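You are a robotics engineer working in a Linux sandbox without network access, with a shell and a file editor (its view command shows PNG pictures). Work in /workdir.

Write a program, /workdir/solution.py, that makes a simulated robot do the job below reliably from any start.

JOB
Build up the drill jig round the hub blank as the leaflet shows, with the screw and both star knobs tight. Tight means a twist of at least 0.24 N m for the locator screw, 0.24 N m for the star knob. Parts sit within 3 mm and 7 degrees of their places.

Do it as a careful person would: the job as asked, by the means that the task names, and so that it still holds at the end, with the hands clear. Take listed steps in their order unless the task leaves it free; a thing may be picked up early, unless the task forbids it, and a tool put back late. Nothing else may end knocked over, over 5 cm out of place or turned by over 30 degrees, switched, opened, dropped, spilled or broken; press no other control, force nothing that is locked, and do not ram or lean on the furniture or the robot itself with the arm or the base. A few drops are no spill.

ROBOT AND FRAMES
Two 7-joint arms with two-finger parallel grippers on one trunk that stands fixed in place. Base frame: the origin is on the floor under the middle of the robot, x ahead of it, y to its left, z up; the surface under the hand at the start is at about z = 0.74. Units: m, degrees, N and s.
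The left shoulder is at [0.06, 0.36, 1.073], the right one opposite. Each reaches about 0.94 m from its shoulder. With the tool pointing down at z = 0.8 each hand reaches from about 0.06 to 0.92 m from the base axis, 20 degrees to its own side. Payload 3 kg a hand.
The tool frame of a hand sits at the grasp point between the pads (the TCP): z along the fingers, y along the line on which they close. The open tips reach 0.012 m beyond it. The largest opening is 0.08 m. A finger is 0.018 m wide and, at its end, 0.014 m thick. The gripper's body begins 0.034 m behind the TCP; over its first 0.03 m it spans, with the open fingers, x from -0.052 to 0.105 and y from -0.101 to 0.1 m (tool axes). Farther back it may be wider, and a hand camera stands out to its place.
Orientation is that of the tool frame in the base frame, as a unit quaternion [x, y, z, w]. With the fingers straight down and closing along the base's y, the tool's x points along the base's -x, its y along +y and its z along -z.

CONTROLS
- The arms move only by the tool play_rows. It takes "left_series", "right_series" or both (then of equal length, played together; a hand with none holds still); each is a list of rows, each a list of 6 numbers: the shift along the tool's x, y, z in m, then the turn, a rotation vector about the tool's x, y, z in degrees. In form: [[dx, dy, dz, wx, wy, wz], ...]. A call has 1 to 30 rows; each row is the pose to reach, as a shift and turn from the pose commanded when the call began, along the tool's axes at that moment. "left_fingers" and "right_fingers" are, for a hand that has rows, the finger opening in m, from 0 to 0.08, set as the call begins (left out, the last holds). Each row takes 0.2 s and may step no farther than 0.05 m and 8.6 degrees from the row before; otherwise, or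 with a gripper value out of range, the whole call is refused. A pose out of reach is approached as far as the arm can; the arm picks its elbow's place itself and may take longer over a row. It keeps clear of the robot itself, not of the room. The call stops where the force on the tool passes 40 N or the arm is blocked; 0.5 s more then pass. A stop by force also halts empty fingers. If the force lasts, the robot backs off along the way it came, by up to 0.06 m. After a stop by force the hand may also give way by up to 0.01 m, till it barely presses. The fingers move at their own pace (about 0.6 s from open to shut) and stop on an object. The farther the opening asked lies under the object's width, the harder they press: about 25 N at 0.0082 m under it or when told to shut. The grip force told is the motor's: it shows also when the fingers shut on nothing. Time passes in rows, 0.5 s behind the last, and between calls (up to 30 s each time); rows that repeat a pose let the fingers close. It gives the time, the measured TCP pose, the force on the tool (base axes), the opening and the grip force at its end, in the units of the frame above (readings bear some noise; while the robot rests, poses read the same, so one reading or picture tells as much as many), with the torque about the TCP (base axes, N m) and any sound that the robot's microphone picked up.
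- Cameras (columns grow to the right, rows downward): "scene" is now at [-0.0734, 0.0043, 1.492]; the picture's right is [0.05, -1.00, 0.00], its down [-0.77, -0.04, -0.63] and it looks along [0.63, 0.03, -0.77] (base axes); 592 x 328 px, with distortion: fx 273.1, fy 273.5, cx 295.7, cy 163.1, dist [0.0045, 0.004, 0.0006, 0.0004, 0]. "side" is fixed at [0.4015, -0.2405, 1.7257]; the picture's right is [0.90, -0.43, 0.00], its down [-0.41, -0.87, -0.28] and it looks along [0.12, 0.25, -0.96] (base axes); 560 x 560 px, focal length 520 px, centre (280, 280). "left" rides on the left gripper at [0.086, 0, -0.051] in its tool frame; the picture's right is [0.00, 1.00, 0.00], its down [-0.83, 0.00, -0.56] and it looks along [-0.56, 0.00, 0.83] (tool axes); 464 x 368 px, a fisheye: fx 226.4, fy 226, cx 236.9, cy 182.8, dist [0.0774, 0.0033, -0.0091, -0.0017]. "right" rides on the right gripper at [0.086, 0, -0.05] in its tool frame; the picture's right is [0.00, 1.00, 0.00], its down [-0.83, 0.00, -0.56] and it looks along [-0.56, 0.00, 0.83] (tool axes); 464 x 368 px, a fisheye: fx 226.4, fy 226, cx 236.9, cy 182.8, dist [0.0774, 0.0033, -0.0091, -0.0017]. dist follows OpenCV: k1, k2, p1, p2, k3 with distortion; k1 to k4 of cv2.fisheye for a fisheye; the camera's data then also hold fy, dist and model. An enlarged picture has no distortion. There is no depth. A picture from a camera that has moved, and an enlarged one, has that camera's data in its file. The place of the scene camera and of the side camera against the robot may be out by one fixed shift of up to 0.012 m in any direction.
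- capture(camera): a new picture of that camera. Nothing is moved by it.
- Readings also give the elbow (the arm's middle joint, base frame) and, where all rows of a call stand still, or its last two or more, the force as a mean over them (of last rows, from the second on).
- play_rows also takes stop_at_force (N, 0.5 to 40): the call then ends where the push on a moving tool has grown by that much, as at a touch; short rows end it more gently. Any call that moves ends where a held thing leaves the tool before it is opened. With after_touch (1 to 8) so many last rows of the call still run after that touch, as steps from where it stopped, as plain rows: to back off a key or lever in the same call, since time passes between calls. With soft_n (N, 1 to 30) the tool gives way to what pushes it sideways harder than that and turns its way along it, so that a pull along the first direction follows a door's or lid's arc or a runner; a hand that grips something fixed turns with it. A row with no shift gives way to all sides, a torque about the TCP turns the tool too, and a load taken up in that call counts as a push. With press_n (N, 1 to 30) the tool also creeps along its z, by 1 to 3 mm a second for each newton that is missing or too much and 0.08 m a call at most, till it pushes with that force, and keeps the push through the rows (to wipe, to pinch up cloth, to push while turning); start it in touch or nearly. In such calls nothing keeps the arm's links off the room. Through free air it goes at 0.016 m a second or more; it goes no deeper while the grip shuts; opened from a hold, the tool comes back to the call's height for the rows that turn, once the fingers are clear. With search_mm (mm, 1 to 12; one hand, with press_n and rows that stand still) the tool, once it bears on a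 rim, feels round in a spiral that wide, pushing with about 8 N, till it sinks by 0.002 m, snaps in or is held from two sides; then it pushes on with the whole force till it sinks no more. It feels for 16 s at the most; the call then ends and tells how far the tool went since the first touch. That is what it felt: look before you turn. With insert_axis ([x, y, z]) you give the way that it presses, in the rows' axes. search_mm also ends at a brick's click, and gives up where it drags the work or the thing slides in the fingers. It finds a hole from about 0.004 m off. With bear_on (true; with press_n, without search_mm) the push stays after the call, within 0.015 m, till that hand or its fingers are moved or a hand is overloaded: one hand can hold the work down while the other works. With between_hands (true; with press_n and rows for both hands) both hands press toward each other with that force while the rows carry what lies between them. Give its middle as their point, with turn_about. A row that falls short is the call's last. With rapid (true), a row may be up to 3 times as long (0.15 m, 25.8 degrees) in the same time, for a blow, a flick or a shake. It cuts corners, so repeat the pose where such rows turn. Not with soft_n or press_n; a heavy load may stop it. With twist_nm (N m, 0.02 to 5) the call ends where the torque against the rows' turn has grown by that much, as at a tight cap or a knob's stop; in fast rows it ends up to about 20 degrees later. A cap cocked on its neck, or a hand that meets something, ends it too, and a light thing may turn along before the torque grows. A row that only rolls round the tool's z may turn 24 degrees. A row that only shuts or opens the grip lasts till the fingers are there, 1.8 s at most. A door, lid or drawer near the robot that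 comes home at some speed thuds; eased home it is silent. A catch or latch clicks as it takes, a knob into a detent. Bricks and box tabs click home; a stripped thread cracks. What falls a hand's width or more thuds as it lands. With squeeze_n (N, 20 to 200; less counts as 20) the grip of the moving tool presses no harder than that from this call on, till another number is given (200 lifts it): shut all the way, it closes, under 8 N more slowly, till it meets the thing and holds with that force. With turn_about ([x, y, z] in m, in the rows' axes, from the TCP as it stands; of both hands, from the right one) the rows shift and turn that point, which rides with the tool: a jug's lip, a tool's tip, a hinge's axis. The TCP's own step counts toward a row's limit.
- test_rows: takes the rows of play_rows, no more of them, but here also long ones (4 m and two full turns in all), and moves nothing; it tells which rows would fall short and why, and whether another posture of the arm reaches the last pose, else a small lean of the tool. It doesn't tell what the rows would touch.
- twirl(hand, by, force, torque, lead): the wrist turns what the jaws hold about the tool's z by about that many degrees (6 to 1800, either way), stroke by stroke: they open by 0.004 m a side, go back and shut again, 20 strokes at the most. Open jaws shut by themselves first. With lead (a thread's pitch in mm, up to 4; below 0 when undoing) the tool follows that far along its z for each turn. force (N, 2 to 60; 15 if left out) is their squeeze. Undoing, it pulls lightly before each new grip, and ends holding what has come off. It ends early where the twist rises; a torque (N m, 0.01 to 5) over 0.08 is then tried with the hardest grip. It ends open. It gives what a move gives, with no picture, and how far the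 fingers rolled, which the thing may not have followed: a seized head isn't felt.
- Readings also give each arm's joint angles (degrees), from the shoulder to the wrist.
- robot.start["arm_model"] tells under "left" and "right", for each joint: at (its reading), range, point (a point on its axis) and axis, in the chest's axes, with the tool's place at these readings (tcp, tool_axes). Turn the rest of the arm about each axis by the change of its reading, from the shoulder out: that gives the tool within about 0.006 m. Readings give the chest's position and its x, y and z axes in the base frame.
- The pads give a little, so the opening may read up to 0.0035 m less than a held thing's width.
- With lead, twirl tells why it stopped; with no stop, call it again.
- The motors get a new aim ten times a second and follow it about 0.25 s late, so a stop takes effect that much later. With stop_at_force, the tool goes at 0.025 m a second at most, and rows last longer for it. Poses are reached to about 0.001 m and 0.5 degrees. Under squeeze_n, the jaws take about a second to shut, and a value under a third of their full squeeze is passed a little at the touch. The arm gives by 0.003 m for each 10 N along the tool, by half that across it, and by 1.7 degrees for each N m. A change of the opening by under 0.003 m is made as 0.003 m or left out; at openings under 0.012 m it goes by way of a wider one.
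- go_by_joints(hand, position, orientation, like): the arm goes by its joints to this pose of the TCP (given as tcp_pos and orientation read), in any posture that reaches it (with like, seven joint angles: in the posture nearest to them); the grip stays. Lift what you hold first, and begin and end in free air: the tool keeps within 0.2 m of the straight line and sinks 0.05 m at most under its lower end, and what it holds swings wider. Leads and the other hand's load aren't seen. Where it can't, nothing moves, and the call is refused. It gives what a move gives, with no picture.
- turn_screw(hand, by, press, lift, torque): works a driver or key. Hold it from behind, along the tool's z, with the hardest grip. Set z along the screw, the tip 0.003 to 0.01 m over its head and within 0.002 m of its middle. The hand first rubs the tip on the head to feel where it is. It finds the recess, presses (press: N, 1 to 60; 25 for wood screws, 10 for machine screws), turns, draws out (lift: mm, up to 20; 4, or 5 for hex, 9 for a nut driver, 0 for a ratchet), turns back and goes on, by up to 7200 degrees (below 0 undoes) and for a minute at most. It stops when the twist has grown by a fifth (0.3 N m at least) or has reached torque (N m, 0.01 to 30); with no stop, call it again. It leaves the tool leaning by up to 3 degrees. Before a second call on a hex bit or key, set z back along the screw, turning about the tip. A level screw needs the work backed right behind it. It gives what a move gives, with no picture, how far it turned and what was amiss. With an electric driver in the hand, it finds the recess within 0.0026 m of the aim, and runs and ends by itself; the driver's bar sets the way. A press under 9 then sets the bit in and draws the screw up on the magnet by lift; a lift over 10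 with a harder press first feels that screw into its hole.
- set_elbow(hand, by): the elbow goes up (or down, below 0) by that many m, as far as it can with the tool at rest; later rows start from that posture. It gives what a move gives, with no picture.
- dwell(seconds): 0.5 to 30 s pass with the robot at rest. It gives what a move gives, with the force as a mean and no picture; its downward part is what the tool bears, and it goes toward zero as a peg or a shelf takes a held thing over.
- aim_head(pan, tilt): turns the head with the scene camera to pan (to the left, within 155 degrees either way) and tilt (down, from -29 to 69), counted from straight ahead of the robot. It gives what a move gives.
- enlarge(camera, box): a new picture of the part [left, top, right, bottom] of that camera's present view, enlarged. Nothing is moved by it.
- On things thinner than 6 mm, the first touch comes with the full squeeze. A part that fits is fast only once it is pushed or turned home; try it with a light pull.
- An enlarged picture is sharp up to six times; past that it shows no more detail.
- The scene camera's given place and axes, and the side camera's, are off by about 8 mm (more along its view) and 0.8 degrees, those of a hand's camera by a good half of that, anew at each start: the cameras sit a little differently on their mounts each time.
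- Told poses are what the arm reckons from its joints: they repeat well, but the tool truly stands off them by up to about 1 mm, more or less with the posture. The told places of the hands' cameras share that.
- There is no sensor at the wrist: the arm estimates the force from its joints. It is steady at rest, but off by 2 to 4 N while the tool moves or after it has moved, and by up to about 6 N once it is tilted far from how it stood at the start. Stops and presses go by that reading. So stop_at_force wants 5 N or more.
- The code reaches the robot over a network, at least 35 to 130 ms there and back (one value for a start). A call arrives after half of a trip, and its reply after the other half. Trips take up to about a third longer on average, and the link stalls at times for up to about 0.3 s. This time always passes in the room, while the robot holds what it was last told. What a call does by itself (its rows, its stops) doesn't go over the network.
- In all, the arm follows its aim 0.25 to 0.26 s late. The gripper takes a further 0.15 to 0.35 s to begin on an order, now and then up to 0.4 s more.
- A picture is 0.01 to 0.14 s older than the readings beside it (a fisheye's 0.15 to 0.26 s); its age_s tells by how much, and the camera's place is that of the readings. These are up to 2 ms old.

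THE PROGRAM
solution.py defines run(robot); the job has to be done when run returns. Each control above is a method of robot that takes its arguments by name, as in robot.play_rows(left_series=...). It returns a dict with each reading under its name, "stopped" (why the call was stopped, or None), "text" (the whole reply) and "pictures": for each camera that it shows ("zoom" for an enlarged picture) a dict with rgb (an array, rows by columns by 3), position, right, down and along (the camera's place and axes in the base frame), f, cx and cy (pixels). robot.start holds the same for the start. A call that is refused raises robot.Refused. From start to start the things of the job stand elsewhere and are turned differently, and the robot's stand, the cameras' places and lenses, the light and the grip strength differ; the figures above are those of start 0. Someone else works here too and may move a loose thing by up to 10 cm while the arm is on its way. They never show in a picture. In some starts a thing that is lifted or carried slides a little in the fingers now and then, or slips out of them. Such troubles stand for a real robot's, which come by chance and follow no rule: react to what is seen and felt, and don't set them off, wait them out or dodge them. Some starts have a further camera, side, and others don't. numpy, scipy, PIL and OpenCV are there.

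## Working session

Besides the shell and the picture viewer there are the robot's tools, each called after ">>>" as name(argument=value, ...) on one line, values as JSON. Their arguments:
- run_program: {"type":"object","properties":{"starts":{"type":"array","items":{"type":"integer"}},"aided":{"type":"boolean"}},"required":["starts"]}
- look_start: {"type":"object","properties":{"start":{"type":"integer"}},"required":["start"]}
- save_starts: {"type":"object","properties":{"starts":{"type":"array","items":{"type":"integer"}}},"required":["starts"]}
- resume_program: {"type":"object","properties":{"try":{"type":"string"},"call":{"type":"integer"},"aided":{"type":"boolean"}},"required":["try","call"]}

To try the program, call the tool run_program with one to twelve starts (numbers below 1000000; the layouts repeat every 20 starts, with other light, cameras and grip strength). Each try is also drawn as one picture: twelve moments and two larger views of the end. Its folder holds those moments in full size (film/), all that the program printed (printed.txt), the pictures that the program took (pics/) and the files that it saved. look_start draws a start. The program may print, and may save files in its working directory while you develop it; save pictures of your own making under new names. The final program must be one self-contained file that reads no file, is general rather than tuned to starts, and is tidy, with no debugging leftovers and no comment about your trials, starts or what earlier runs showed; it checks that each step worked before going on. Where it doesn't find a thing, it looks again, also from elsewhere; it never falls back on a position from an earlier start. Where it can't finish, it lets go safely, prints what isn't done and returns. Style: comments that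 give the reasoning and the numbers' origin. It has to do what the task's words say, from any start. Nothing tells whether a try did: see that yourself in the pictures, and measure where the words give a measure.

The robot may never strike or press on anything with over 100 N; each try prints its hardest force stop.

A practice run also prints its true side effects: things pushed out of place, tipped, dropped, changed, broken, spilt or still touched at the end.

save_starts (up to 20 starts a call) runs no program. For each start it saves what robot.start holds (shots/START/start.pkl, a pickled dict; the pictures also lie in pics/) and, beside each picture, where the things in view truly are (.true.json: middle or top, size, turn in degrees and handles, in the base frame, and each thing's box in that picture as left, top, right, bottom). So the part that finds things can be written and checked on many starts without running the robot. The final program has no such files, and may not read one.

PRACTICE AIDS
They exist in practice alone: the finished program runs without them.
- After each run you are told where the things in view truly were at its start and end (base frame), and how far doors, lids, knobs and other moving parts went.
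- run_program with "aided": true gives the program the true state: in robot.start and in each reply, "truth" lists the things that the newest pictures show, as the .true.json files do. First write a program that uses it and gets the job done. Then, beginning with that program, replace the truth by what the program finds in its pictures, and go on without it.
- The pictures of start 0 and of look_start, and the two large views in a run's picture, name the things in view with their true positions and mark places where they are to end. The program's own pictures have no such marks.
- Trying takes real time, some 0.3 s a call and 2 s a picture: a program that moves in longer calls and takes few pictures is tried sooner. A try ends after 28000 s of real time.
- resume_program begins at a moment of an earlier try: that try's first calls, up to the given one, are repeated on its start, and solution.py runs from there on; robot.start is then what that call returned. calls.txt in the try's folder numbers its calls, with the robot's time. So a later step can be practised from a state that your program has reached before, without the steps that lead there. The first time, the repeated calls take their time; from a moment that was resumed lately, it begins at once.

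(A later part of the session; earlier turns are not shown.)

>>> run_program(starts=[915,917,918,919])

```text
start 915: the program ran to its end; ended at 1426 s after 621 calls; force stops 0; side effects: none; picture: runs/034_start915/film.png
truly, at the start (base frame, m): jig base middle [0.585, 0.01, 0.783], turned -90.0 degrees; centre locator middle [0.447, 0.07, 0.753], turned 39.0 degrees; rest button middle [0.441, -0.036, 0.749], turned 66.0 degrees; rest button middle [0.402, 0.013, 0.749], turned 156.0 degrees; rest button middle [0.683, -0.019, 0.749], turned -73.0 degrees; hub blank middle [0.61, 0.191, 0.754], turned 174.0 degrees; bush plate middle [0.395, 0.221, 0.759], turned 105.0 degrees; spacer sleeve middle [0.707, -0.288, 0.761], turned 118.0 degrees; spacer sleeve middle [0.484, -0.056, 0.761], turned 72.0 degrees; large drill bush middle [0.712, -0.113, 0.751], turned 63.0 degrees; large drill bush middle [0.58, -0.308, 0.751], turned 67.0 degrees; small drill bush middle [0.476, -0.251, 0.751], turned -36.0 degrees; small drill bush middle [0.5, 0.069, 0.751], turned 168.0 degrees; locator screw middle [0.366, 0.094, 0.761], turned -70.0 degrees; star knob middle [0.325, -0.046, 0.751], turned -60.0 degrees; star knob middle [0.407, -0.098, 0.751], turned 156.0 degrees
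truly, at the end (base frame, m): jig base middle [0.584, 0.01, 0.783], turned -90.0 degrees; centre locator middle [0.584, 0.01, 0.77], turned 0.0 degrees; rest button middle [0.62, 0.01, 0.76], turned 136.0 degrees; rest button middle [0.566, -0.021, 0.76], turned -120.0 degrees; rest button middle [0.567, 0.041, 0.76], turned 46.0 degrees; hub blank middle [0.584, 0.01, 0.784], turned 154.0 degrees; bush plate middle [0.584, 0.01, 0.82], turned 90.0 degrees; spacer sleeve middle [0.585, 0.082, 0.781], turned 155.0 degrees; spacer sleeve middle [0.584, -0.062, 0.781], turned 82.0 degrees; large drill bush middle [0.609, -0.014, 0.814], turned 157.0 degrees; large drill bush middle [0.559, 0.035, 0.814], turned 127.0 degrees; small drill bush middle [0.608, 0.035, 0.814], turned 13.0 degrees; small drill bush middle [0.558, -0.015, 0.814], turned 95.0 degrees; locator screw middle [0.584, 0.01, 0.77], turned -47.0 degrees; star knob middle [0.584, 0.082, 0.825], turned 48.0 degrees; star knob middle [0.584, -0.062, 0.825], turned -170.0 degrees
Setback: the centre locator is not where it was.
Setback: the left arm was stopped: stopped in row 9 (left hand): the held thing left the tool; the commanded pose is now the measured one.
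Setback: the right arm was stopped: stopped in row 14 (right hand): the arm was blocked (hand on something outside); the commanded pose is now the measured one.
Setback: the left arm was stopped: stopped in row 4 (left hand): the held thing left the tool; the commanded pose is now the measured one.
The jig is built.

start 917: the program ran to its end; ended at 1312 s after 541 calls; force stops 0; side effects: none; picture: runs/034_start917/film.png
truly, at the start (base frame, m): jig base middle [0.585, 0.06, 0.783], turned -90.0 degrees; centre locator middle [0.533, 0.182, 0.753], turned -106.0 degrees; rest button middle [0.743, -0.176, 0.749], turned 127.0 degrees; rest button middle [0.357, 0.046, 0.749], turned -10.0 degrees; rest button middle [0.635, -0.187, 0.749], turned 175.0 degrees; hub blank middle [0.63, 0.249, 0.754], turned 152.0 degrees; bush plate middle [0.377, 0.189, 0.759], turned 126.0 degrees; spacer sleeve middle [0.677, 0.12, 0.761], turned 27.0 degrees; spacer sleeve middle [0.448, -0.027, 0.761], turned 28.0 degrees; large drill bush middle [0.728, -0.227, 0.751], turned 70.0 degrees; large drill bush middle [0.58, -0.217, 0.751], turned 110.0 degrees; small drill bush middle [0.711, 0.065, 0.751], turned -25.0 degrees; small drill bush middle [0.4, -0.041, 0.751], turned 49.0 degrees; locator screw middle [0.72, 0.121, 0.761], turned 150.0 degrees; star knob middle [0.451, 0.043, 0.751], turned 173.0 degrees; star knob middle [0.404, -0.137, 0.751], turned -148.0 degrees
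truly, at the end (base frame, m): jig base middle [0.581, 0.062, 0.783], turned -88.0 degrees; centre locator middle [0.582, 0.062, 0.77], turned -104.0 degrees; rest button middle [0.565, 0.03, 0.76], turned -170.0 degrees; rest button middle [0.618, 0.063, 0.76], turned 75.0 degrees; rest button middle [0.563, 0.092, 0.76], turned -155.0 degrees; hub blank middle [0.581, 0.062, 0.784], turned 106.0 degrees; bush plate middle [0.581, 0.061, 0.82], turned 92.0 degrees; spacer sleeve middle [0.583, -0.01, 0.781], turned -2.0 degrees; spacer sleeve middle [0.579, 0.134, 0.781], turned 45.0 degrees; large drill bush middle [0.556, 0.086, 0.814], turned 123.0 degrees; large drill bush middle [0.607, 0.037, 0.814], turned 172.0 degrees; small drill bush middle [0.605, 0.087, 0.814], turned -118.0 degrees; small drill bush middle [0.557, 0.035, 0.814], turned 36.0 degrees; locator screw middle [0.581, 0.062, 0.77], turned 179.0 degrees; star knob middle [0.584, -0.01, 0.825], turned 162.0 degrees; star knob middle [0.579, 0.134, 0.825], turned -65.0 degrees
Setback: the centre locator is not where it was.
Setback: the key has not tightened the screw: the bit has found no recess.
Setback: the jig base is not where it was.
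The jig is built.

start 918: the program ran to its end; ended at 1123 s after 452 calls; force stops 0; side effects: none; picture: runs/034_start918/film.png
truly, at the start (base frame, m): jig base middle [0.635, 0.01, 0.783], turned -90.0 degrees; centre locator middle [0.606, 0.165, 0.753], turned 73.0 degrees; rest button middle [0.477, -0.217, 0.749], turned -161.0 degrees; rest button middle [0.808, -0.246, 0.749], turned 29.0 degrees; rest button middle [0.46, -0.293, 0.749], turned 78.0 degrees; hub blank middle [0.685, 0.267, 0.754], turned -12.0 degrees; bush plate middle [0.432, 0.163, 0.759], turned 115.0 degrees; spacer sleeve middle [0.496, 0.034, 0.761], turned -10.0 degrees; spacer sleeve middle [0.492, -0.017, 0.761], turned 41.0 degrees; large drill bush middle [0.725, -0.087, 0.751], turned -10.0 degrees; large drill bush middle [0.733, -0.308, 0.751], turned 165.0 degrees; small drill bush middle [0.673, -0.298, 0.751], turned -10.0 degrees; small drill bush middle [0.685, -0.259, 0.751], turned 48.0 degrees; locator screw middle [0.509, -0.092, 0.761], turned -42.0 degrees; star knob middle [0.389, -0.076, 0.751], turned 172.0 degrees; star knob middle [0.456, -0.102, 0.751], turned -7.0 degrees
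truly, at the end (base frame, m): jig base middle [0.634, 0.01, 0.783], turned -90.0 degrees; centre locator middle [0.635, 0.01, 0.77], turned 72.0 degrees; rest button middle [0.617, 0.041, 0.76], turned -51.0 degrees; rest button middle [0.617, -0.021, 0.76], turned 78.0 degrees; rest button middle [0.67, 0.01, 0.76], turned 18.0 degrees; hub blank middle [0.635, 0.01, 0.784], turned -43.0 degrees; bush plate middle [0.635, 0.01, 0.82], turned 90.0 degrees; spacer sleeve middle [0.634, 0.082, 0.781], turned 0.0 degrees; spacer sleeve middle [0.634, -0.062, 0.781], turned 30.0 degrees; large drill bush middle [0.61, 0.034, 0.814], turned 71.0 degrees; large drill bush middle [0.66, -0.015, 0.814], turned -136.0 degrees; small drill bush middle [0.66, 0.035, 0.814], turned 17.0 degrees; small drill bush middle [0.61, -0.014, 0.814], turned 75.0 degrees; locator screw middle [0.634, 0.01, 0.77], turned 72.0 degrees; star knob middle [0.635, 0.082, 0.825], turned -131.0 degrees; star knob middle [0.634, -0.062, 0.825], turned 100.0 degrees
The jig is built.

start 919: the program ran to its end; ended at 1235 s after 508 calls; force stops 0; side effects: none; picture: runs/034_start919/film.png
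truly, at the start (base frame, m): jig base middle [0.635, 0.06, 0.783], turned -90.0 degrees; centre locator middle [0.535, 0.159, 0.753], turned -120.0 degrees; rest button middle [0.466, -0.215, 0.749], turned -111.0 degrees; rest button middle [0.641, -0.202, 0.749], turned -145.0 degrees; rest button middle [0.598, -0.224, 0.749], turned 103.0 degrees; hub blank middle [0.688, 0.294, 0.754], turned 56.0 degrees; bush plate middle [0.43, 0.245, 0.759], turned 93.0 degrees; spacer sleeve middle [0.547, 0.09, 0.761], turned -179.0 degrees; spacer sleeve middle [0.467, 0.017, 0.761], turned 124.0 degrees; large drill bush middle [0.414, -0.003, 0.751], turned 74.0 degrees; large drill bush middle [0.414, 0.056, 0.751], turned 3.0 degrees; small drill bush middle [0.72, -0.216, 0.751], turned -2.0 degrees; small drill bush middle [0.53, 0.045, 0.751], turned -128.0 degrees; locator screw middle [0.534, -0.022, 0.761], turned 178.0 degrees; star knob middle [0.412, -0.061, 0.751], turned 173.0 degrees; star knob middle [0.461, 0.113, 0.751], turned 60.0 degrees
truly, at the end (base frame, m): jig base middle [0.634, 0.061, 0.783], turned -89.0 degrees; centre locator middle [0.634, 0.062, 0.77], turned -108.0 degrees; rest button middle [0.616, 0.03, 0.76], turned -10.0 degrees; rest button middle [0.67, 0.062, 0.76], turned 156.0 degrees; rest button middle [0.615, 0.092, 0.76], turned 164.0 degrees; hub blank middle [0.634, 0.061, 0.784], turned 47.0 degrees; bush plate middle [0.634, 0.062, 0.82], turned 91.0 degrees; spacer sleeve middle [0.635, -0.01, 0.781], turned -177.0 degrees; spacer sleeve middle [0.632, 0.134, 0.781], turned 125.0 degrees; large drill bush middle [0.609, 0.085, 0.814], turned 95.0 degrees; large drill bush middle [0.659, 0.038, 0.814], turned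 25.0 degrees; small drill bush middle [0.658, 0.086, 0.814], turned 18.0 degrees; small drill bush middle [0.61, 0.036, 0.814], turned 160.0 degrees; locator screw middle [0.634, 0.061, 0.77], turned -128.0 degrees; star knob middle [0.635, -0.011, 0.825], turned 134.0 degrees; star knob middle [0.632, 0.133, 0.825], turned 111.0 degrees
Setback: the hub blank is not where it was.
The jig is built.
```

```bash
cd /workdir; ls runs/034_start915 runs/034_start915/film; ls runs/034_start915/pics | wc -l; cat runs/034_start915/printed.txt; python3 - <<'EOF'
for r in ('034_start915','034_start917'):
    L=[l.split() for l in open(f'/workdir/runs/{r}/calls.txt')]
    print(r,' '.join(f"{l[0]}:{l[1].split('.')[0]}{ {'play_rows':'p','enlarge':'e','set_elbow':'B','twirl':'TWIRL','turn_screw':'SCREW'}.get(l[3],l[3])}" for l in L if len(l)>3)[:5200])
EOF
```

```text
runs/034_start915:
calls.txt
film
film.png
pics
printed.txt
solution.py

runs/034_start915/film:
00_0s.png
01_29s.png
02_67s.png
03_118s.png
04_151s.png
05_223s.png
06_382s.png
07_543s.png
08_682s.png
09_856s.png
10_1331s.png
11_1426s.png
444
Setback: the centre locator is not where it was.
Setback: the left arm was stopped: stopped in row 9 (left hand): the held thing left the tool; the commanded pose is now the measured one.
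Setback: the right arm was stopped: stopped in row 14 (right hand): the arm was blocked (hand on something outside); the commanded pose is now the measured one.
Setback: the left arm was stopped: stopped in row 4 (left hand): the held thing left the tool; the commanded pose is now the measured one.
The jig is built.
034_start915 1:2p 2:4p 3:4e 4:8p 5:12p 6:13e 7:16p 8:16e 9:19p 10:19e 11:22p 12:22e 13:25p 14:25e 15:28p 16:28e 17:32p 18:36p 19:36e 20:40p 21:40e 22:43p 23:43e 24:46p 25:46e 26:49p 27:49e 28:52p 29:52e 30:55p 31:55e 32:57p 33:57e 34:59p 35:59e 36:61p 37:61e 38:63p 39:63e 40:65p 41:65e 42:67p 43:70p 44:70e 45:72p 46:72e 47:74p 48:74e 49:76p 50:76e 51:77p 52:77e 53:79p 54:79e 55:111p 56:116p 57:116e 58:117p 59:119p 60:122p 61:122e 62:123p 63:124e 64:125p 65:125e 66:127p 67:127e 68:129p 69:129e 70:131p 71:131e 72:133p 73:136p 74:136e 75:139p 76:139e 77:140p 78:140e 79:142p 80:142e 81:144p 82:144e 83:146p 84:146e 85:151p 86:154p 87:154e 88:157p 89:157e 90:160p 91:160e 92:162p 93:162e 94:176p 95:181p 96:181e 97:184p 98:184e 99:185p 100:185e 101:187p 102:188p 103:189p 104:193p 105:194e 106:194e 107:195p 108:195e 109:195e 110:197p 111:198p 112:200p 113:201p 114:202p 115:202e 116:207p 117:207e 118:209p 119:209e 120:211p 121:211e 122:213p 123:214p 124:215p 125:219p 126:219e 127:219e 128:220p 129:220e 130:220e 131:222p 132:223p 133:228p 134:290TWIRL 135:292p 136:293p 137:294p 138:329TWIRL 139:330p 140:332p 141:332e 142:337p 143:342p 144:342e 145:344p 146:345e 147:347p 148:347e 149:348p 150:350p 151:355p 152:355e 153:355e 154:356p 155:356e 156:356e 157:357p 158:359p 159:360p 160:360p 161:381SCREW 162:383p 163:384p 164:386p 165:390p 166:390e 167:390e 168:391p 169:391e 170:391e 171:394p 172:394p 173:395p 174:396p 175:402p 176:404p 177:405p 178:410p 179:410e 180:413p 181:413e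 182:415p 183:415e 184:416p 185:417p 186:419p 187:421p 188:422p 189:427p 190:427e 191:429p 192:429e 193:431p 194:431e 195:433p 196:433e 197:435p 198:435e 199:437p 200:437e 201:439p 202:442p 203:442e 204:444p 205:445e 206:446p 207:446e 208:448p 209:448e 210:450p 211:452B 212:452e 213:454p 214:454e 215:457p 216:461p 217:461e 218:463p 219:463e 220:466p 221:466e 222:468p 223:468e 224:484p 225:484e 226:487p 227:487e 228:489p 229:489e 230:490p 231:491p 232:492p 233:496p 234:496e 235:496e 236:497p 237:497e 238:497e 239:499p 240:500p 241:501p 242:502p 243:505p 244:506p 245:507p 246:507e 247:515p 248:520p 249:520e 250:522p 251:522e 252:524p 253:524e 254:525p 255:527p 256:528p 257:533p 258:533e 259:533e 260:534p 261:534e 262:534e 263:536p 264:537p 265:538p 266:539p 267:542p 268:543p 269:544p 270:544e 271:552p 272:552e 273:554p 274:555e 275:556p 276:556e 277:557p 278:559p 279:560p 280:564p 281:566p 282:568p 283:571B 284:577p 285:577e 286:580p 287:580e 288:582p 289:582e 290:583p 291:584p 292:585p 293:586p 294:592p 295:593B 296:600p 297:600B 298:600e 299:601e 300:602p 301:602e 302:602e 303:604p 304:605p 305:606p 306:607p 307:609p 308:610p 309:612p 310:612e 311:617p 312:618B 313:618e 314:621p 315:621e 316:623p 317:623e 318:625p 319:626p 320:631p 321:632B 322:632e 323:632e 324:633p 325:633e 326:633e 327:635p 328:636p 329:637p 330:638p 331:642p 332:642p 333:644p 334:644e 335:649p 336:651B 337:655p 338:656B 339:656e 340:659p 341:659e 342:661p 343:661e 344:662p 345:663p 346:670p 347:671p 348:671e 349:671e 350:672p 351:672e 352:672e 353:674p 354:675p 355:682p 356:686p 357:687p 358:688p 359:689e 360:694p 361:698p 362:698e 363:701p 364:701e 365:703p 366:703e 367:704p 368:705p 369:706p 370:707p 371:709p 372:710p 373:713p 374:713e 375:715p 376:715e 377:717p 378:717e 379:719p 380:719e 381:721p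 382:721e 383:723p 384:723e 385:725p 386:726B 387:730p 388:730e 389:732p 390:732e 391:734p 392:734e 393:736p 394:736e 395:738p 396:738e 397:740p 398:740e 399:747p 400:747e 401:750p 402:750e 403:752p 404:752e 405:755p 406:755e 407:770p 408:770e 409:772p 410:773e 411:775p 412:775e 413:776p 414:777p 415:781p 416:781e 417:781e 418:782p 419:782e 420:783e 421:785p 422:786p 423:792p 424:797p 425:798p 426:799p 427:799e 428:804p 429:808p 430:808e 431:811p 432:811e 433:813p 434:813e 435:814p 436:815p 437:821p 438:821e 439:822e 440:823p 441:823e 442:823e 443:825p 444:826p 445:830p 446:847p 447:848p 448:849p 449:849e 450:856p 451:856e 452:858p 453:859e 454:860p 455:860e 456:862p 457:863p 458:870p 459:870e 460:870e 461:871p 462:871e 463:871e 464:874p 465:874p 466:876p 467:877p 468:944TWIRL 469:946p 470:947p 471:948p 472:1023TWIRL 473:1024p 474:1026p 475:1026e 476:1031p 477:1033p 478:1035B 479:1039p 480:1039e 481:1042p 482:1042e 483:1044p 484:1044e 485:1045p 486:1047p 487:1048p 488:1054p 489:1054e 490:1054e 491:1055p 492:1055e 493:1055e 494:1057p 495:1058p 496:1059p 497:1061p 498:1128TWIRL 499:1129p 500:1131p 501:1132p 502:1198TWIRL 503:1199p 504:1201p 505:1202p 506:1214TWIRL 507:1216p 508:1217p 509:1217e 510:1222p 511:1222e 512:1225p 513:1225e 514:1227p 515:1227e 516:1228p 517:1229p 518:1230p 519:1237p 520:1237p 521:1237e 522:1238e 523:1239p 524:1239e 525:1239e 526:1241p 527:1242p 528:1245p 529:1246p 530:1248p 531:1248e 532:1254p 533:1254e 534:1256p 535:1256e 536:1258p 537:1258e 538:1260p 539:1261p 540:1262p 541:1267p 542:1268e 543:1268e 544:1269p 545:1269e 546:1269e 547:1271p 548:1272p 549:1275p 550:1281p 551:1293p 552:1294p 553:1295p 554:1295e 555:1303p 556:1303e 557:1306p 558:1306e 559:1308p 560:1308e 561:1309p 562:1310p 563:1311p 564:1318p 565:1318e 566:1318e 567:1319p 568:1319e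 569:1319e 570:1321p 571:1322p 572:1323p 573:1324p 574:1327p 575:1331p 576:1337p 577:1338p 578:1340p 579:1340e 580:1346p 581:1
034_start917 1:2p 2:4p 3:4e 4:8p 5:12p 6:12e 7:15p 8:16e 9:19p 10:19e 11:22p 12:22e 13:24p 14:24e 15:28p 16:28e 17:31p 18:36p 19:36e 20:39p 21:39e 22:42p 23:42e 24:46p 25:46e 26:48p 27:48e 28:51p 29:51e 30:54p 31:54e 32:56p 33:56e 34:58p 35:58e 36:60p 37:60e 38:61p 39:62e 40:64p 41:64e 42:66p 43:69p 44:69e 45:71p 46:71e 47:73p 48:73e 49:75p 50:75e 51:77p 52:77e 53:79p 54:79e 55:111p 56:115p 57:115e 58:118p 59:118e 60:120p 61:120e 62:121p 63:122p 64:124p 65:131p 66:131e 67:132p 68:135p 69:136p 70:137p 71:144p 72:144e 73:147p 74:147e 75:148p 76:150p 77:153p 78:153e 79:155p 80:155e 81:157p 82:157e 83:159p 84:159e 85:161p 86:161e 87:163p 88:163e 89:165p 90:168p 91:168e 92:170p 93:170e 94:172p 95:172e 96:174p 97:174e 98:176p 99:176e 100:178p 101:178e 102:183p 103:186p 104:186e 105:188p 106:188e 107:191p 108:191e 109:193p 110:193e 111:207p 112:207e 113:210p 114:210e 115:212p 116:212e 117:213p 118:214p 119:217p 120:218e 121:218e 122:219p 123:219e 124:219e 125:221p 126:222p 127:224p 128:225p 129:226p 130:226e 131:231p 132:231e 133:234p 134:234e 135:236p 136:236e 137:237p 138:238p 139:241p 140:241e 141:241e 142:242p 143:242e 144:243e 145:245p 146:246p 147:246p 148:247p 149:253p 150:315TWIRL 151:316p 152:318p 153:319p 154:354TWIRL 155:356p 156:357p 157:357e 158:361p 159:362e 160:364p 161:364e 162:366p 163:366e 164:368p 165:369p 166:371p 167:376p 168:376e 169:376e 170:377p 171:377e 172:377e 173:379p 174:380p 175:443SCREW 176:446p 177:447p 178:449p 179:451p 180:455p 181:458p 182:458e 183:458e 184:459p 185:459e 186:459e 187:461p 188:462p 189:463p 190:464p 191:470p 192:471p 193:473p 194:478p 195:482p 196:482e 197:485p 198:485e 199:487p 200:487e 201:488p 202:489p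 203:492p 204:496p 205:496e 206:497e 207:498p 208:498e 209:498e 210:499p 211:500p 212:501p 213:519SCREW 214:521p 215:522p 216:523p 217:528p 218:528e 219:528e 220:529p 221:529e 222:530e 223:532p 224:533p 225:533p 226:534p 227:540p 228:541p 229:543p 230:547p 231:547e 232:550p 233:550e 234:552p 235:552e 236:554p 237:555p 238:559p 239:559e 240:559e 241:561p 242:561e 243:561e 244:563p 245:564p 246:566p 247:575p 248:576p 249:577p 250:577e 251:584p 252:584e 253:586p 254:586e 255:588p 256:588e 257:589p 258:591p 259:592p 260:596p 261:596e 262:597e 263:598p 264:598e 265:598e 266:600p 267:601p 268:602p 269:603p 270:605p 271:607p 272:608p 273:608e 274:615p 275:615e 276:618p 277:618e 278:619p 279:619e 280:621p 281:622p 282:627p 283:627e 284:627e 285:629p 286:629e 287:629e 288:631p 289:632p 290:634p 291:636p 292:637p 293:637e 294:642p 295:646p 296:646e 297:648p 298:648e 299:650p 300:650e 301:651p 302:653p 303:654p 304:658p 305:658e 306:658e 307:659p 308:659e 309:659e 310:661p 311:661e 312:663p 313:668p 314:668e 315:669e 316:670p 317:670e 318:670e 319:672p 320:673p 321:676p 322:678p 323:679p 324:679e 325:683p 326:683e 327:686p 328:686e 329:688p 330:688e 331:689p 332:690p 333:694p 334:694e 335:695e 336:696p 337:696e 338:696e 339:698p 340:699p 341:706p 342:710p 343:712p 344:713p 345:713e 346:717p 347:717e 348:720p 349:720e 350:722p 351:722e 352:723p 353:725p 354:728p 355:728e 356:728e 357:729p 358:729e 359:730e 360:732p 361:733p 362:739p 363:744p 364:745p 365:746p 366:746e 367:751p 368:756p 369:756e 370:759p 371:759e 372:761p 373:761e 374:762p 375:763p 376:765p 377:769p 378:769e 379:769e 380:770p 381:770e 382:771e 383:773p 384:774p 385:775p 386:776p 387:779p 388:785p 389:786p 390:788p 391:788e 392:793p 393:798p 394:798e 395:801p 396:801e 397:803p 398:803e 399:804p 400:806p 401:810p 402:810e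 403:811e 404:812p 405:812e 406:812e 407:814p 408:815p 409:816p 410:833p 411:899TWIRL 412:900p 413:902p 414:903p 415:976TWIRL 416:977p 417:979p 418:979e 419:984p 420:988p 421:988e 422:990p 423:991e 424:992p 425:993e 426:995p 427:996p 428:999p 429:999e 430:999e 431:1000p 432:1000e 433:1000e 434:1003p 435:1004p 436:1004p 437:1005p 438:1007p 439:1010p 440:1016p 441:1084TWIRL 442:1085p 443:1086p 444:1088p 445:1161TWIRL 446:1163p 447:1164p 448:1164e 449:1170p 450:1172p 451:1173B 452:1177p 453:1177e 454:1180p 455:1180e 456:1182p 457:1182e 458:1183p 459:1184p 460:1190p 461:1190e 462:1190e 463:1191p 464:1191e 465:1191e 466:1193p 467:1194p 468:1195p 469:1196p 470:1199p 471:1200p 472:1202p 473:1202e 474:1207p 475:1207e 476:1210p 477:1210e 478:1212p 479:1212e 480:1213p 481:1214p 482:1219p 483:1219e 484:1219e 485:1220p 486:1220e 487:1220e 488:1222p 489:1223p 490:1224p 491:1225p 492:1228p 493:1237p 494:1238p 495:1239p 496:1239e 497:1245p 498:1245e 499:1247p 500:1247e 501:1249p 502:1250e 503:1251p 504:1252p 505:1253p 506:1259p 507:1259e 508:1259e 509:1260p 510:1261e 511:1261e 512:1263p 513:1264p 514:1265p 515:1266p 516:1269p 517:1270p 518:1271p 519:1271e 520:1276p 521:1276e 522:1279p 523:1279e 524:1281p 525:1281e 526:1282p 527:1283p 528:1287p 529:1287e 530:1287e 531:1288p 532:1288e 533:1288e 534:1291p 535:1291p 536:1295p 537:1305p 538:1306p 539:1307p 540:1307e 541:1312p
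```

View /workdir/runs/034_start915/film.png

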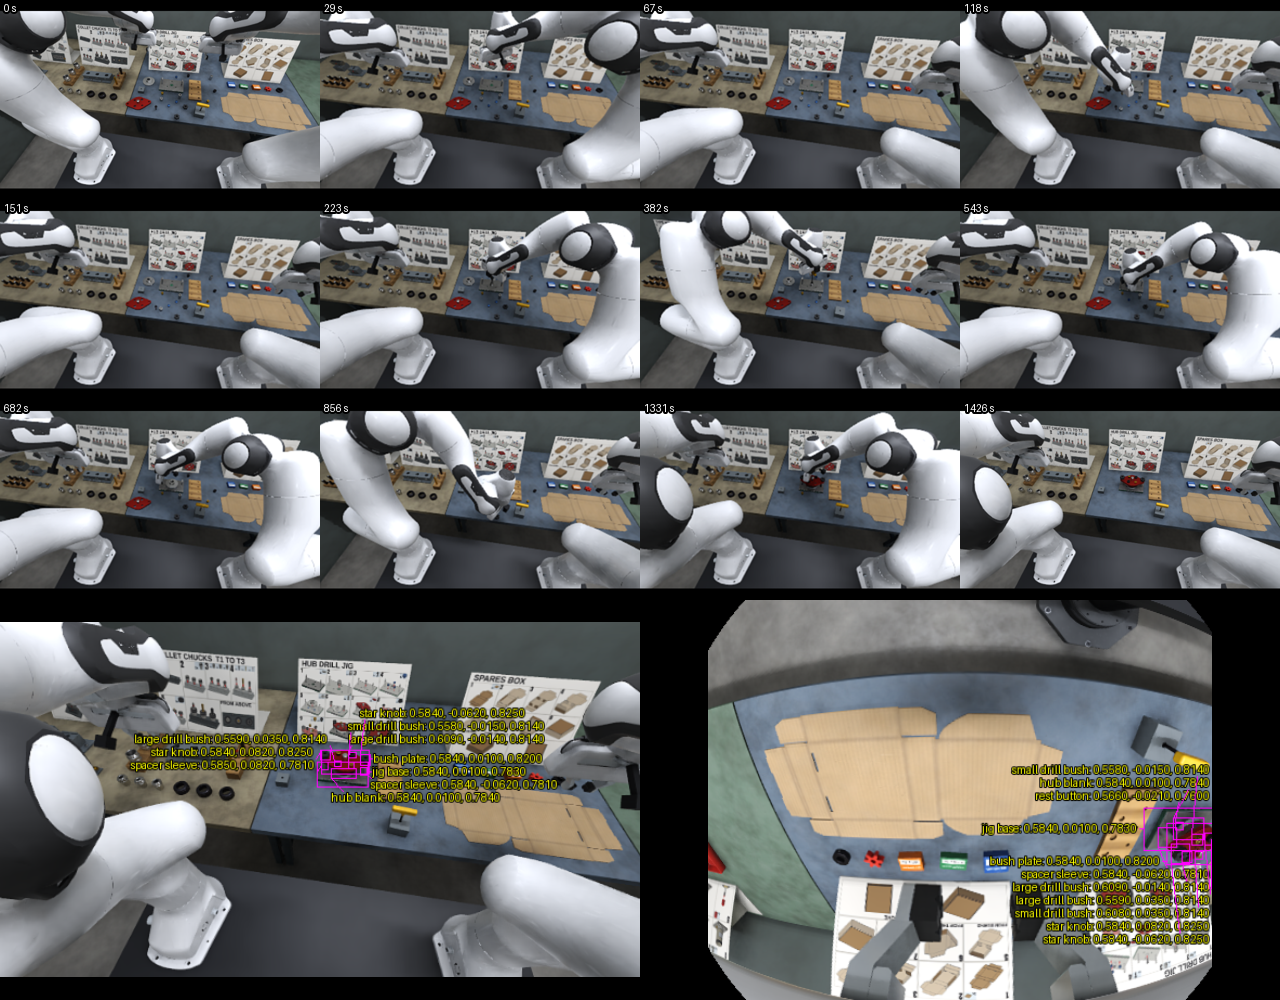

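```bash
cd /workdir; md5sum solution.py; cat src/*.py | md5sum; wc -l solution.py; ls runs | tail -5
```

```text
6bedc51ab0554c8f8a6495b6d5b1cc0e  solution.py
6bedc51ab0554c8f8a6495b6d5b1cc0e  -
1976 solution.py
033_start914
034_start915
034_start917
034_start918
034_start919
```

>>> run_program(starts=[1104,1110,1116,1106])

```text
start 1104: the program ran to its end; ended at 499 s after 208 calls; force stops 0; side effects: none; picture: runs/035_start1104/film.png
truly, at the start (base frame, m): jig base middle [0.535, -0.09, 0.783], turned -90.0 degrees; centre locator middle [0.329, -0.078, 0.753], turned 103.0 degrees; rest button middle [0.66, -0.014, 0.749], turned -117.0 degrees; rest button middle [0.661, -0.234, 0.749], turned 126.0 degrees; rest button middle [0.496, -0.413, 0.749], turned -172.0 degrees; hub blank middle [0.611, 0.096, 0.754], turned 16.0 degrees; bush plate middle [0.318, 0.063, 0.759], turned -58.0 degrees; spacer sleeve middle [0.66, -0.122, 0.761], turned 125.0 degrees; spacer sleeve middle [0.354, -0.383, 0.761], turned -31.0 degrees; large drill bush middle [0.66, -0.189, 0.751], turned 70.0 degrees; large drill bush middle [0.633, -0.343, 0.751], turned -26.0 degrees; small drill bush middle [0.577, -0.393, 0.751], turned 106.0 degrees; small drill bush middle [0.471, 0.035, 0.751], turned -75.0 degrees; locator screw middle [0.374, -0.263, 0.761], turned 167.0 degrees; star knob middle [0.43, -0.098, 0.751], turned 39.0 degrees; star knob middle [0.395, -0.174, 0.751], turned 121.0 degrees
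truly, at the end (base frame, m): jig base middle [0.535, -0.09, 0.783], turned -90.0 degrees; centre locator middle [0.535, -0.09, 0.77], turned 142.0 degrees; rest button middle [0.345, -0.079, 0.749], turned -27.0 degrees; rest button middle [0.661, -0.234, 0.749], turned 126.0 degrees; rest button middle [0.571, -0.09, 0.76], turned 148.0 degrees; hub blank middle [0.611, 0.096, 0.754], turned 16.0 degrees; bush plate middle [0.318, 0.063, 0.759], turned -58.0 degrees; spacer sleeve middle [0.66, -0.122, 0.761], turned 125.0 degrees; spacer sleeve middle [0.354, -0.383, 0.761], turned -31.0 degrees; large drill bush middle [0.66, -0.189, 0.751], turned 70.0 degrees; large drill bush middle [0.633, -0.343, 0.751], turned -26.0 degrees; small drill bush middle [0.577, -0.393, 0.751], turned 106.0 degrees; small drill bush middle [0.471, 0.035, 0.751], turned -75.0 degrees; locator screw middle [0.535, -0.09, 0.77], turned 163.0 degrees; star knob middle [0.43, -0.098, 0.751], turned 39.0 degrees; star knob middle [0.395, -0.174, 0.751], turned 121.0 degrees
Setback: the right arm was stopped: the pose is out of reach.
Setback: the right arm was stopped: the pose is out of reach.
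Setback: the right arm was stopped: the pose is out of reach.
Setback: the right arm was stopped: the pose is out of reach.
Setback: the right arm was stopped: the pose is out of reach.
Setback: the right arm was stopped: the pose is out of reach.
Setback: the right arm was stopped: the pose is out of reach.
Setback: the right arm was stopped: the pose is out of reach.
Setback: the right arm was stopped: the pose is out of reach.
Setback: the right arm was stopped: the pose is out of reach.
Setback: the right arm was stopped: the pose is out of reach.
Setback: the right arm was stopped: the pose is out of reach.
Not done: fit the rest button; fit the rest button; fit the hub blank; fit the spacer sleeve; fit the spacer sleeve; fit the bush plate; fit the star knob; fit the star knob; fit the large drill bush; fit the large drill bush; fit the small drill bush; fit the small drill bush.

start 1110: the program ran to its end; ended at 1313 s after 542 calls; force stops 0; side effects: none; picture: runs/035_start1110/film.png
truly, at the start (base frame, m): jig base middle [0.535, 0.11, 0.783], turned -90.0 degrees; centre locator middle [0.295, 0.18, 0.753], turned -25.0 degrees; rest button middle [0.45, 0.256, 0.749], turned -109.0 degrees; rest button middle [0.445, 0.052, 0.749], turned -167.0 degrees; rest button middle [0.401, 0.164, 0.749], turned -89.0 degrees; hub blank middle [0.553, 0.307, 0.754], turned 98.0 degrees; bush plate middle [0.342, 0.346, 0.759], turned 79.0 degrees; spacer sleeve middle [0.383, 0.061, 0.761], turned -123.0 degrees; spacer sleeve middle [0.341, 0.176, 0.761], turned -100.0 degrees; large drill bush middle [0.448, -0.187, 0.751], turned -16.0 degrees; large drill bush middle [0.449, -0.142, 0.751], turned 23.0 degrees; small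 drill bush middle [0.644, -0.018, 0.751], turned -161.0 degrees; small drill bush middle [0.503, -0.15, 0.751], turned 85.0 degrees; locator screw middle [0.659, 0.052, 0.761], turned 3.0 degrees; star knob middle [0.397, 0.11, 0.751], turned 171.0 degrees; star knob middle [0.561, -0.197, 0.751], turned -150.0 degrees
truly, at the end (base frame, m): jig base middle [0.533, 0.11, 0.783], turned -90.0 degrees; centre locator middle [0.534, 0.11, 0.77], turned -94.0 degrees; rest button middle [0.57, 0.11, 0.76], turned -49.0 degrees; rest button middle [0.516, 0.078, 0.76], turned -77.0 degrees; rest button middle [0.516, 0.141, 0.76], turned -89.0 degrees; hub blank middle [0.534, 0.11, 0.784], turned 78.0 degrees; bush plate middle [0.534, 0.11, 0.82], turned 91.0 degrees; spacer sleeve middle [0.534, 0.038, 0.781], turned -113.0 degrees; spacer sleeve middle [0.533, 0.182, 0.781], turned -88.0 degrees; large drill bush middle [0.508, 0.134, 0.814], turned 8.0 degrees; large drill bush middle [0.558, 0.085, 0.814], turned 13.0 degrees; small drill bush middle [0.509, 0.085, 0.814], turned -112.0 degrees; small drill bush middle [0.558, 0.136, 0.814], turned 97.0 degrees; locator screw middle [0.533, 0.11, 0.77], turned 60.0 degrees; star knob middle [0.534, 0.038, 0.825], turned 161.0 degrees; star knob middle [0.533, 0.182, 0.825], turned -86.0 degrees
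Setback: the hand met something on its way to the bush plate.
Setback: the hand met something on its way to the bush plate.
The jig is built.

start 1116: the program ran to its end; ended at 1120 s after 473 calls; force stops 0; side effects: none; picture: runs/035_start1116/film.png
truly, at the start (base frame, m): jig base middle [0.585, 0.11, 0.783], turned -90.0 degrees; centre locator middle [0.52, 0.241, 0.753], turned 84.0 degrees; rest button middle [0.682, -0.154, 0.749], turned 28.0 degrees; rest button middle [0.49, 0.087, 0.749], turned 10.0 degrees; rest button middle [0.571, 0.289, 0.749], turned -114.0 degrees; hub blank middle [0.701, 0.337, 0.754], turned -170.0 degrees; bush plate middle [0.391, 0.286, 0.759], turned -89.0 degrees; spacer sleeve middle [0.539, -0.168, 0.761], turned -113.0 degrees; spacer sleeve middle [0.588, -0.224, 0.761], turned 101.0 degrees; large drill bush middle [0.421, -0.002, 0.751], turned -115.0 degrees; large drill bush middle [0.406, 0.098, 0.751], turned 159.0 degrees; small drill bush middle [0.484, 0.024, 0.751], turned 32.0 degrees; small drill bush middle [0.489, 0.136, 0.751], turned 50.0 degrees; locator screw middle [0.481, 0.233, 0.761], turned -75.0 degrees; star knob middle [0.684, 0.103, 0.751], turned -1.0 degrees; star knob middle [0.351, 0.1, 0.751], turned 31.0 degrees
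truly, at the end (base frame, m): jig base middle [0.584, 0.11, 0.783], turned -90.0 degrees; centre locator middle [0.584, 0.11, 0.77], turned 53.0 degrees; rest button middle [0.566, 0.141, 0.76], turned -71.0 degrees; rest button middle [0.566, 0.079, 0.76], turned 129.0 degrees; rest button middle [0.62, 0.111, 0.76], turned -63.0 degrees; hub blank middle [0.584, 0.11, 0.784], turned 170.0 degrees; bush plate middle [0.584, 0.11, 0.82], turned -90.0 degrees; spacer sleeve middle [0.584, 0.038, 0.781], turned -103.0 degrees; spacer sleeve middle [0.584, 0.182, 0.781], turned 134.0 degrees; large drill bush middle [0.608, 0.085, 0.814], turned -115.0 degrees; large drill bush middle [0.559, 0.135, 0.814], turned 170.0 degrees; small drill bush middle [0.609, 0.136, 0.814], turned 42.0 degrees; small drill bush middle [0.559, 0.086, 0.814], turned 5.0 degrees; locator screw middle [0.584, 0.11, 0.77], turned -7.0 degrees; star knob middle [0.584, 0.182, 0.825], turned -86.0 degrees; star knob middle [0.584, 0.038, 0.825], turned 25.0 degrees
The jig is built.

start 1106: the program ran to its end; ended at 1265 s after 512 calls; force stops 0; side effects: none; picture: runs/035_start1106/film.png
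truly, at the start (base frame, m): jig base middle [0.635, 0.06, 0.783], turned -90.0 degrees; centre locator middle [0.447, 0.106, 0.753], turned -80.0 degrees; rest button middle [0.76, -0.081, 0.749], turned 175.0 degrees; rest button middle [0.461, -0.183, 0.749], turned -37.0 degrees; rest button middle [0.794, -0.183, 0.749], turned -168.0 degrees; hub blank middle [0.648, 0.218, 0.754], turned -99.0 degrees; bush plate middle [0.434, 0.304, 0.759], turned 84.0 degrees; spacer sleeve middle [0.488, 0.181, 0.761], turned -77.0 degrees; spacer sleeve middle [0.385, 0.102, 0.761], turned -179.0 degrees; large drill bush middle [0.748, 0.131, 0.751], turned -139.0 degrees; large drill bush middle [0.589, -0.223, 0.751], turned -152.0 degrees; small drill bush middle [0.691, -0.221, 0.751], turned 15.0 degrees; small drill bush middle [0.472, -0.053, 0.751], turned 72.0 degrees; locator screw middle [0.419, 0.153, 0.761], turned -146.0 degrees; star knob middle [0.512, 0.005, 0.751], turned -29.0 degrees; star knob middle [0.443, 0.009, 0.751], turned 12.0 degrees
truly, at the end (base frame, m): jig base middle [0.634, 0.06, 0.783], turned -90.0 degrees; centre locator middle [0.635, 0.06, 0.77], turned -91.0 degrees; rest button middle [0.617, 0.029, 0.76], turned -136.0 degrees; rest button middle [0.671, 0.06, 0.76], turned -118.0 degrees; rest button middle [0.616, 0.091, 0.76], turned -108.0 degrees; hub blank middle [0.635, 0.06, 0.784], turned -110.0 degrees; bush plate middle [0.634, 0.061, 0.82], turned 90.0 degrees; spacer sleeve middle [0.634, -0.012, 0.781], turned -87.0 degrees; spacer sleeve middle [0.634, 0.132, 0.781], turned 170.0 degrees; large drill bush middle [0.609, 0.085, 0.814], turned -176.0 degrees; large drill bush middle [0.659, 0.037, 0.814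], turned -103.0 degrees; small drill bush middle [0.659, 0.086, 0.814], turned 37.0 degrees; small drill bush middle [0.609, 0.036, 0.814], turned 94.0 degrees; locator screw middle [0.634, 0.06, 0.77], turned -121.0 degrees; star knob middle [0.634, -0.012, 0.825], turned -20.0 degrees; star knob middle [0.634, 0.132, 0.825], turned 109.0 degrees
Setback: the large drill bush is not where it was.
The jig is built.
```

View /workdir/runs/035_start1104/film.png

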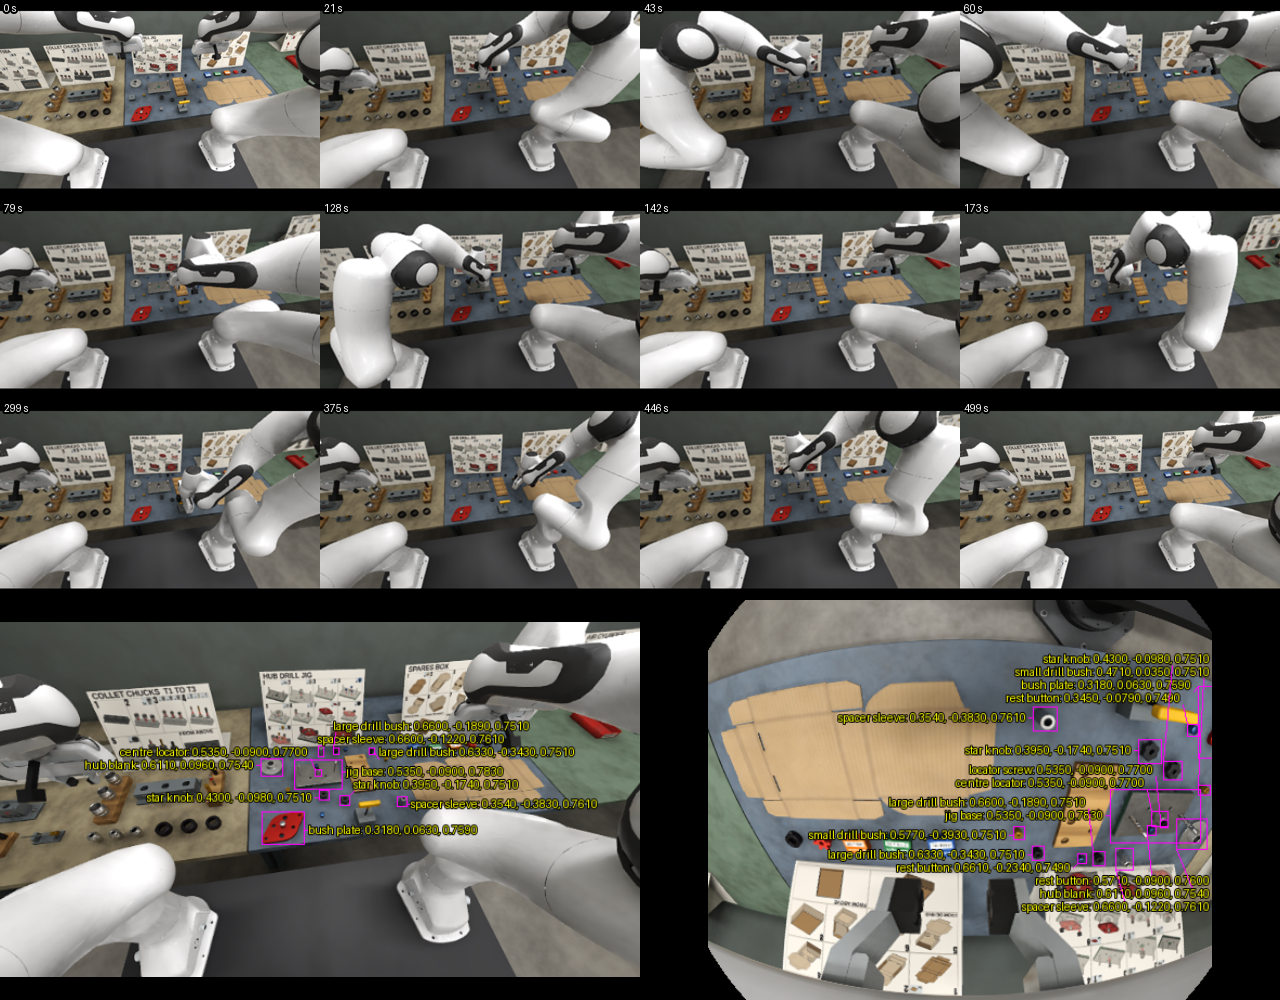

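```bash
cd /workdir; ls runs/035_start1104; sed -n 120,215p runs/035_start1104/calls.txt | cut -c1-330
```

```text
calls.txt
film
film.png
pics
printed.txt
solution.py
120 308.1 s enlarge
121 308.3 s enlarge
122 309.7 s play_rows
123 310.9 s play_rows
124 336.4 s turn_screw
125 338.0 s play_rows
126 339.0 s play_rows
127 340.6 s play_rows
128 344.8 s play_rows
129 344.8 s enlarge
130 345.0 s enlarge
131 346.0 s play_rows
132 346.0 s enlarge
133 346.2 s enlarge
134 348.3 s play_rows
135 349.3 s play_rows
136 350.3 s play_rows
137 351.2 s play_rows
138 355.8 s play_rows
139 357.5 s play_rows
140 358.4 s play_rows
141 359.6 s play_rows
142 360.9 s play_rows
143 366.3 s play_rows
144 367.5 s set_elbow
145 367.6 s enlarge
146 370.2 s play_rows
147 370.3 s enlarge
148 372.1 s play_rows
149 372.1 s enlarge
150 373.2 s play_rows
151 374.3 s play_rows
152 375.5 s play_rows
153 380.6 s play_rows
154 381.6 s set_elbow
155 381.7 s enlarge
156 381.8 s enlarge
157 382.9 s play_rows
158 382.9 s enlarge
159 383.1 s enlarge
160 385.1 s play_rows
161 386.1 s play_rows
162 388.6 s play_rows
163 389.6 s play_rows
164 390.9 s play_rows
165 391.0 s enlarge
166 396.1 s play_rows
167 396.9 s set_elbow
168 397.0 s enlarge
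169 399.8 s play_rows
170 399.9 s enlarge
171 401.9 s play_rows
172 401.9 s enlarge
173 403.2 s play_rows
174 404.3 s play_rows
175 407.3 s play_rows
176 409.0 s play_rows
177 410.4 s play_rows
178 412.2 s play_rows
179 414.6 s play_rows
180 416.4 s play_rows
181 419.6 s play_rows
182 421.4 s play_rows
183 426.2 s play_rows
184 428.0 s play_rows
185 432.8 s play_rows
186 434.6 s play_rows
187 439.4 s play_rows
188 441.2 s play_rows
189 446.0 s play_rows
190 447.8 s play_rows
191 452.8 s play_rows
192 454.6 s play_rows
193 459.5 s play_rows
194 461.3 s play_rows
195 466.1 s play_rows
196 467.9 s play_rows
197 472.7 s play_rows
198 474.5 s play_rows
199 480.4 s play_rows
200 484.9 s play_rows
201 486.5 s set_elbow
202 486.6 s enlarge
203 488.0 s play_rows
204 489.8 s play_rows
205 490.8 s play_rows
206 492.1 s play_rows
207 497.1 s play_rows
208 498.7 s set_elbow
```

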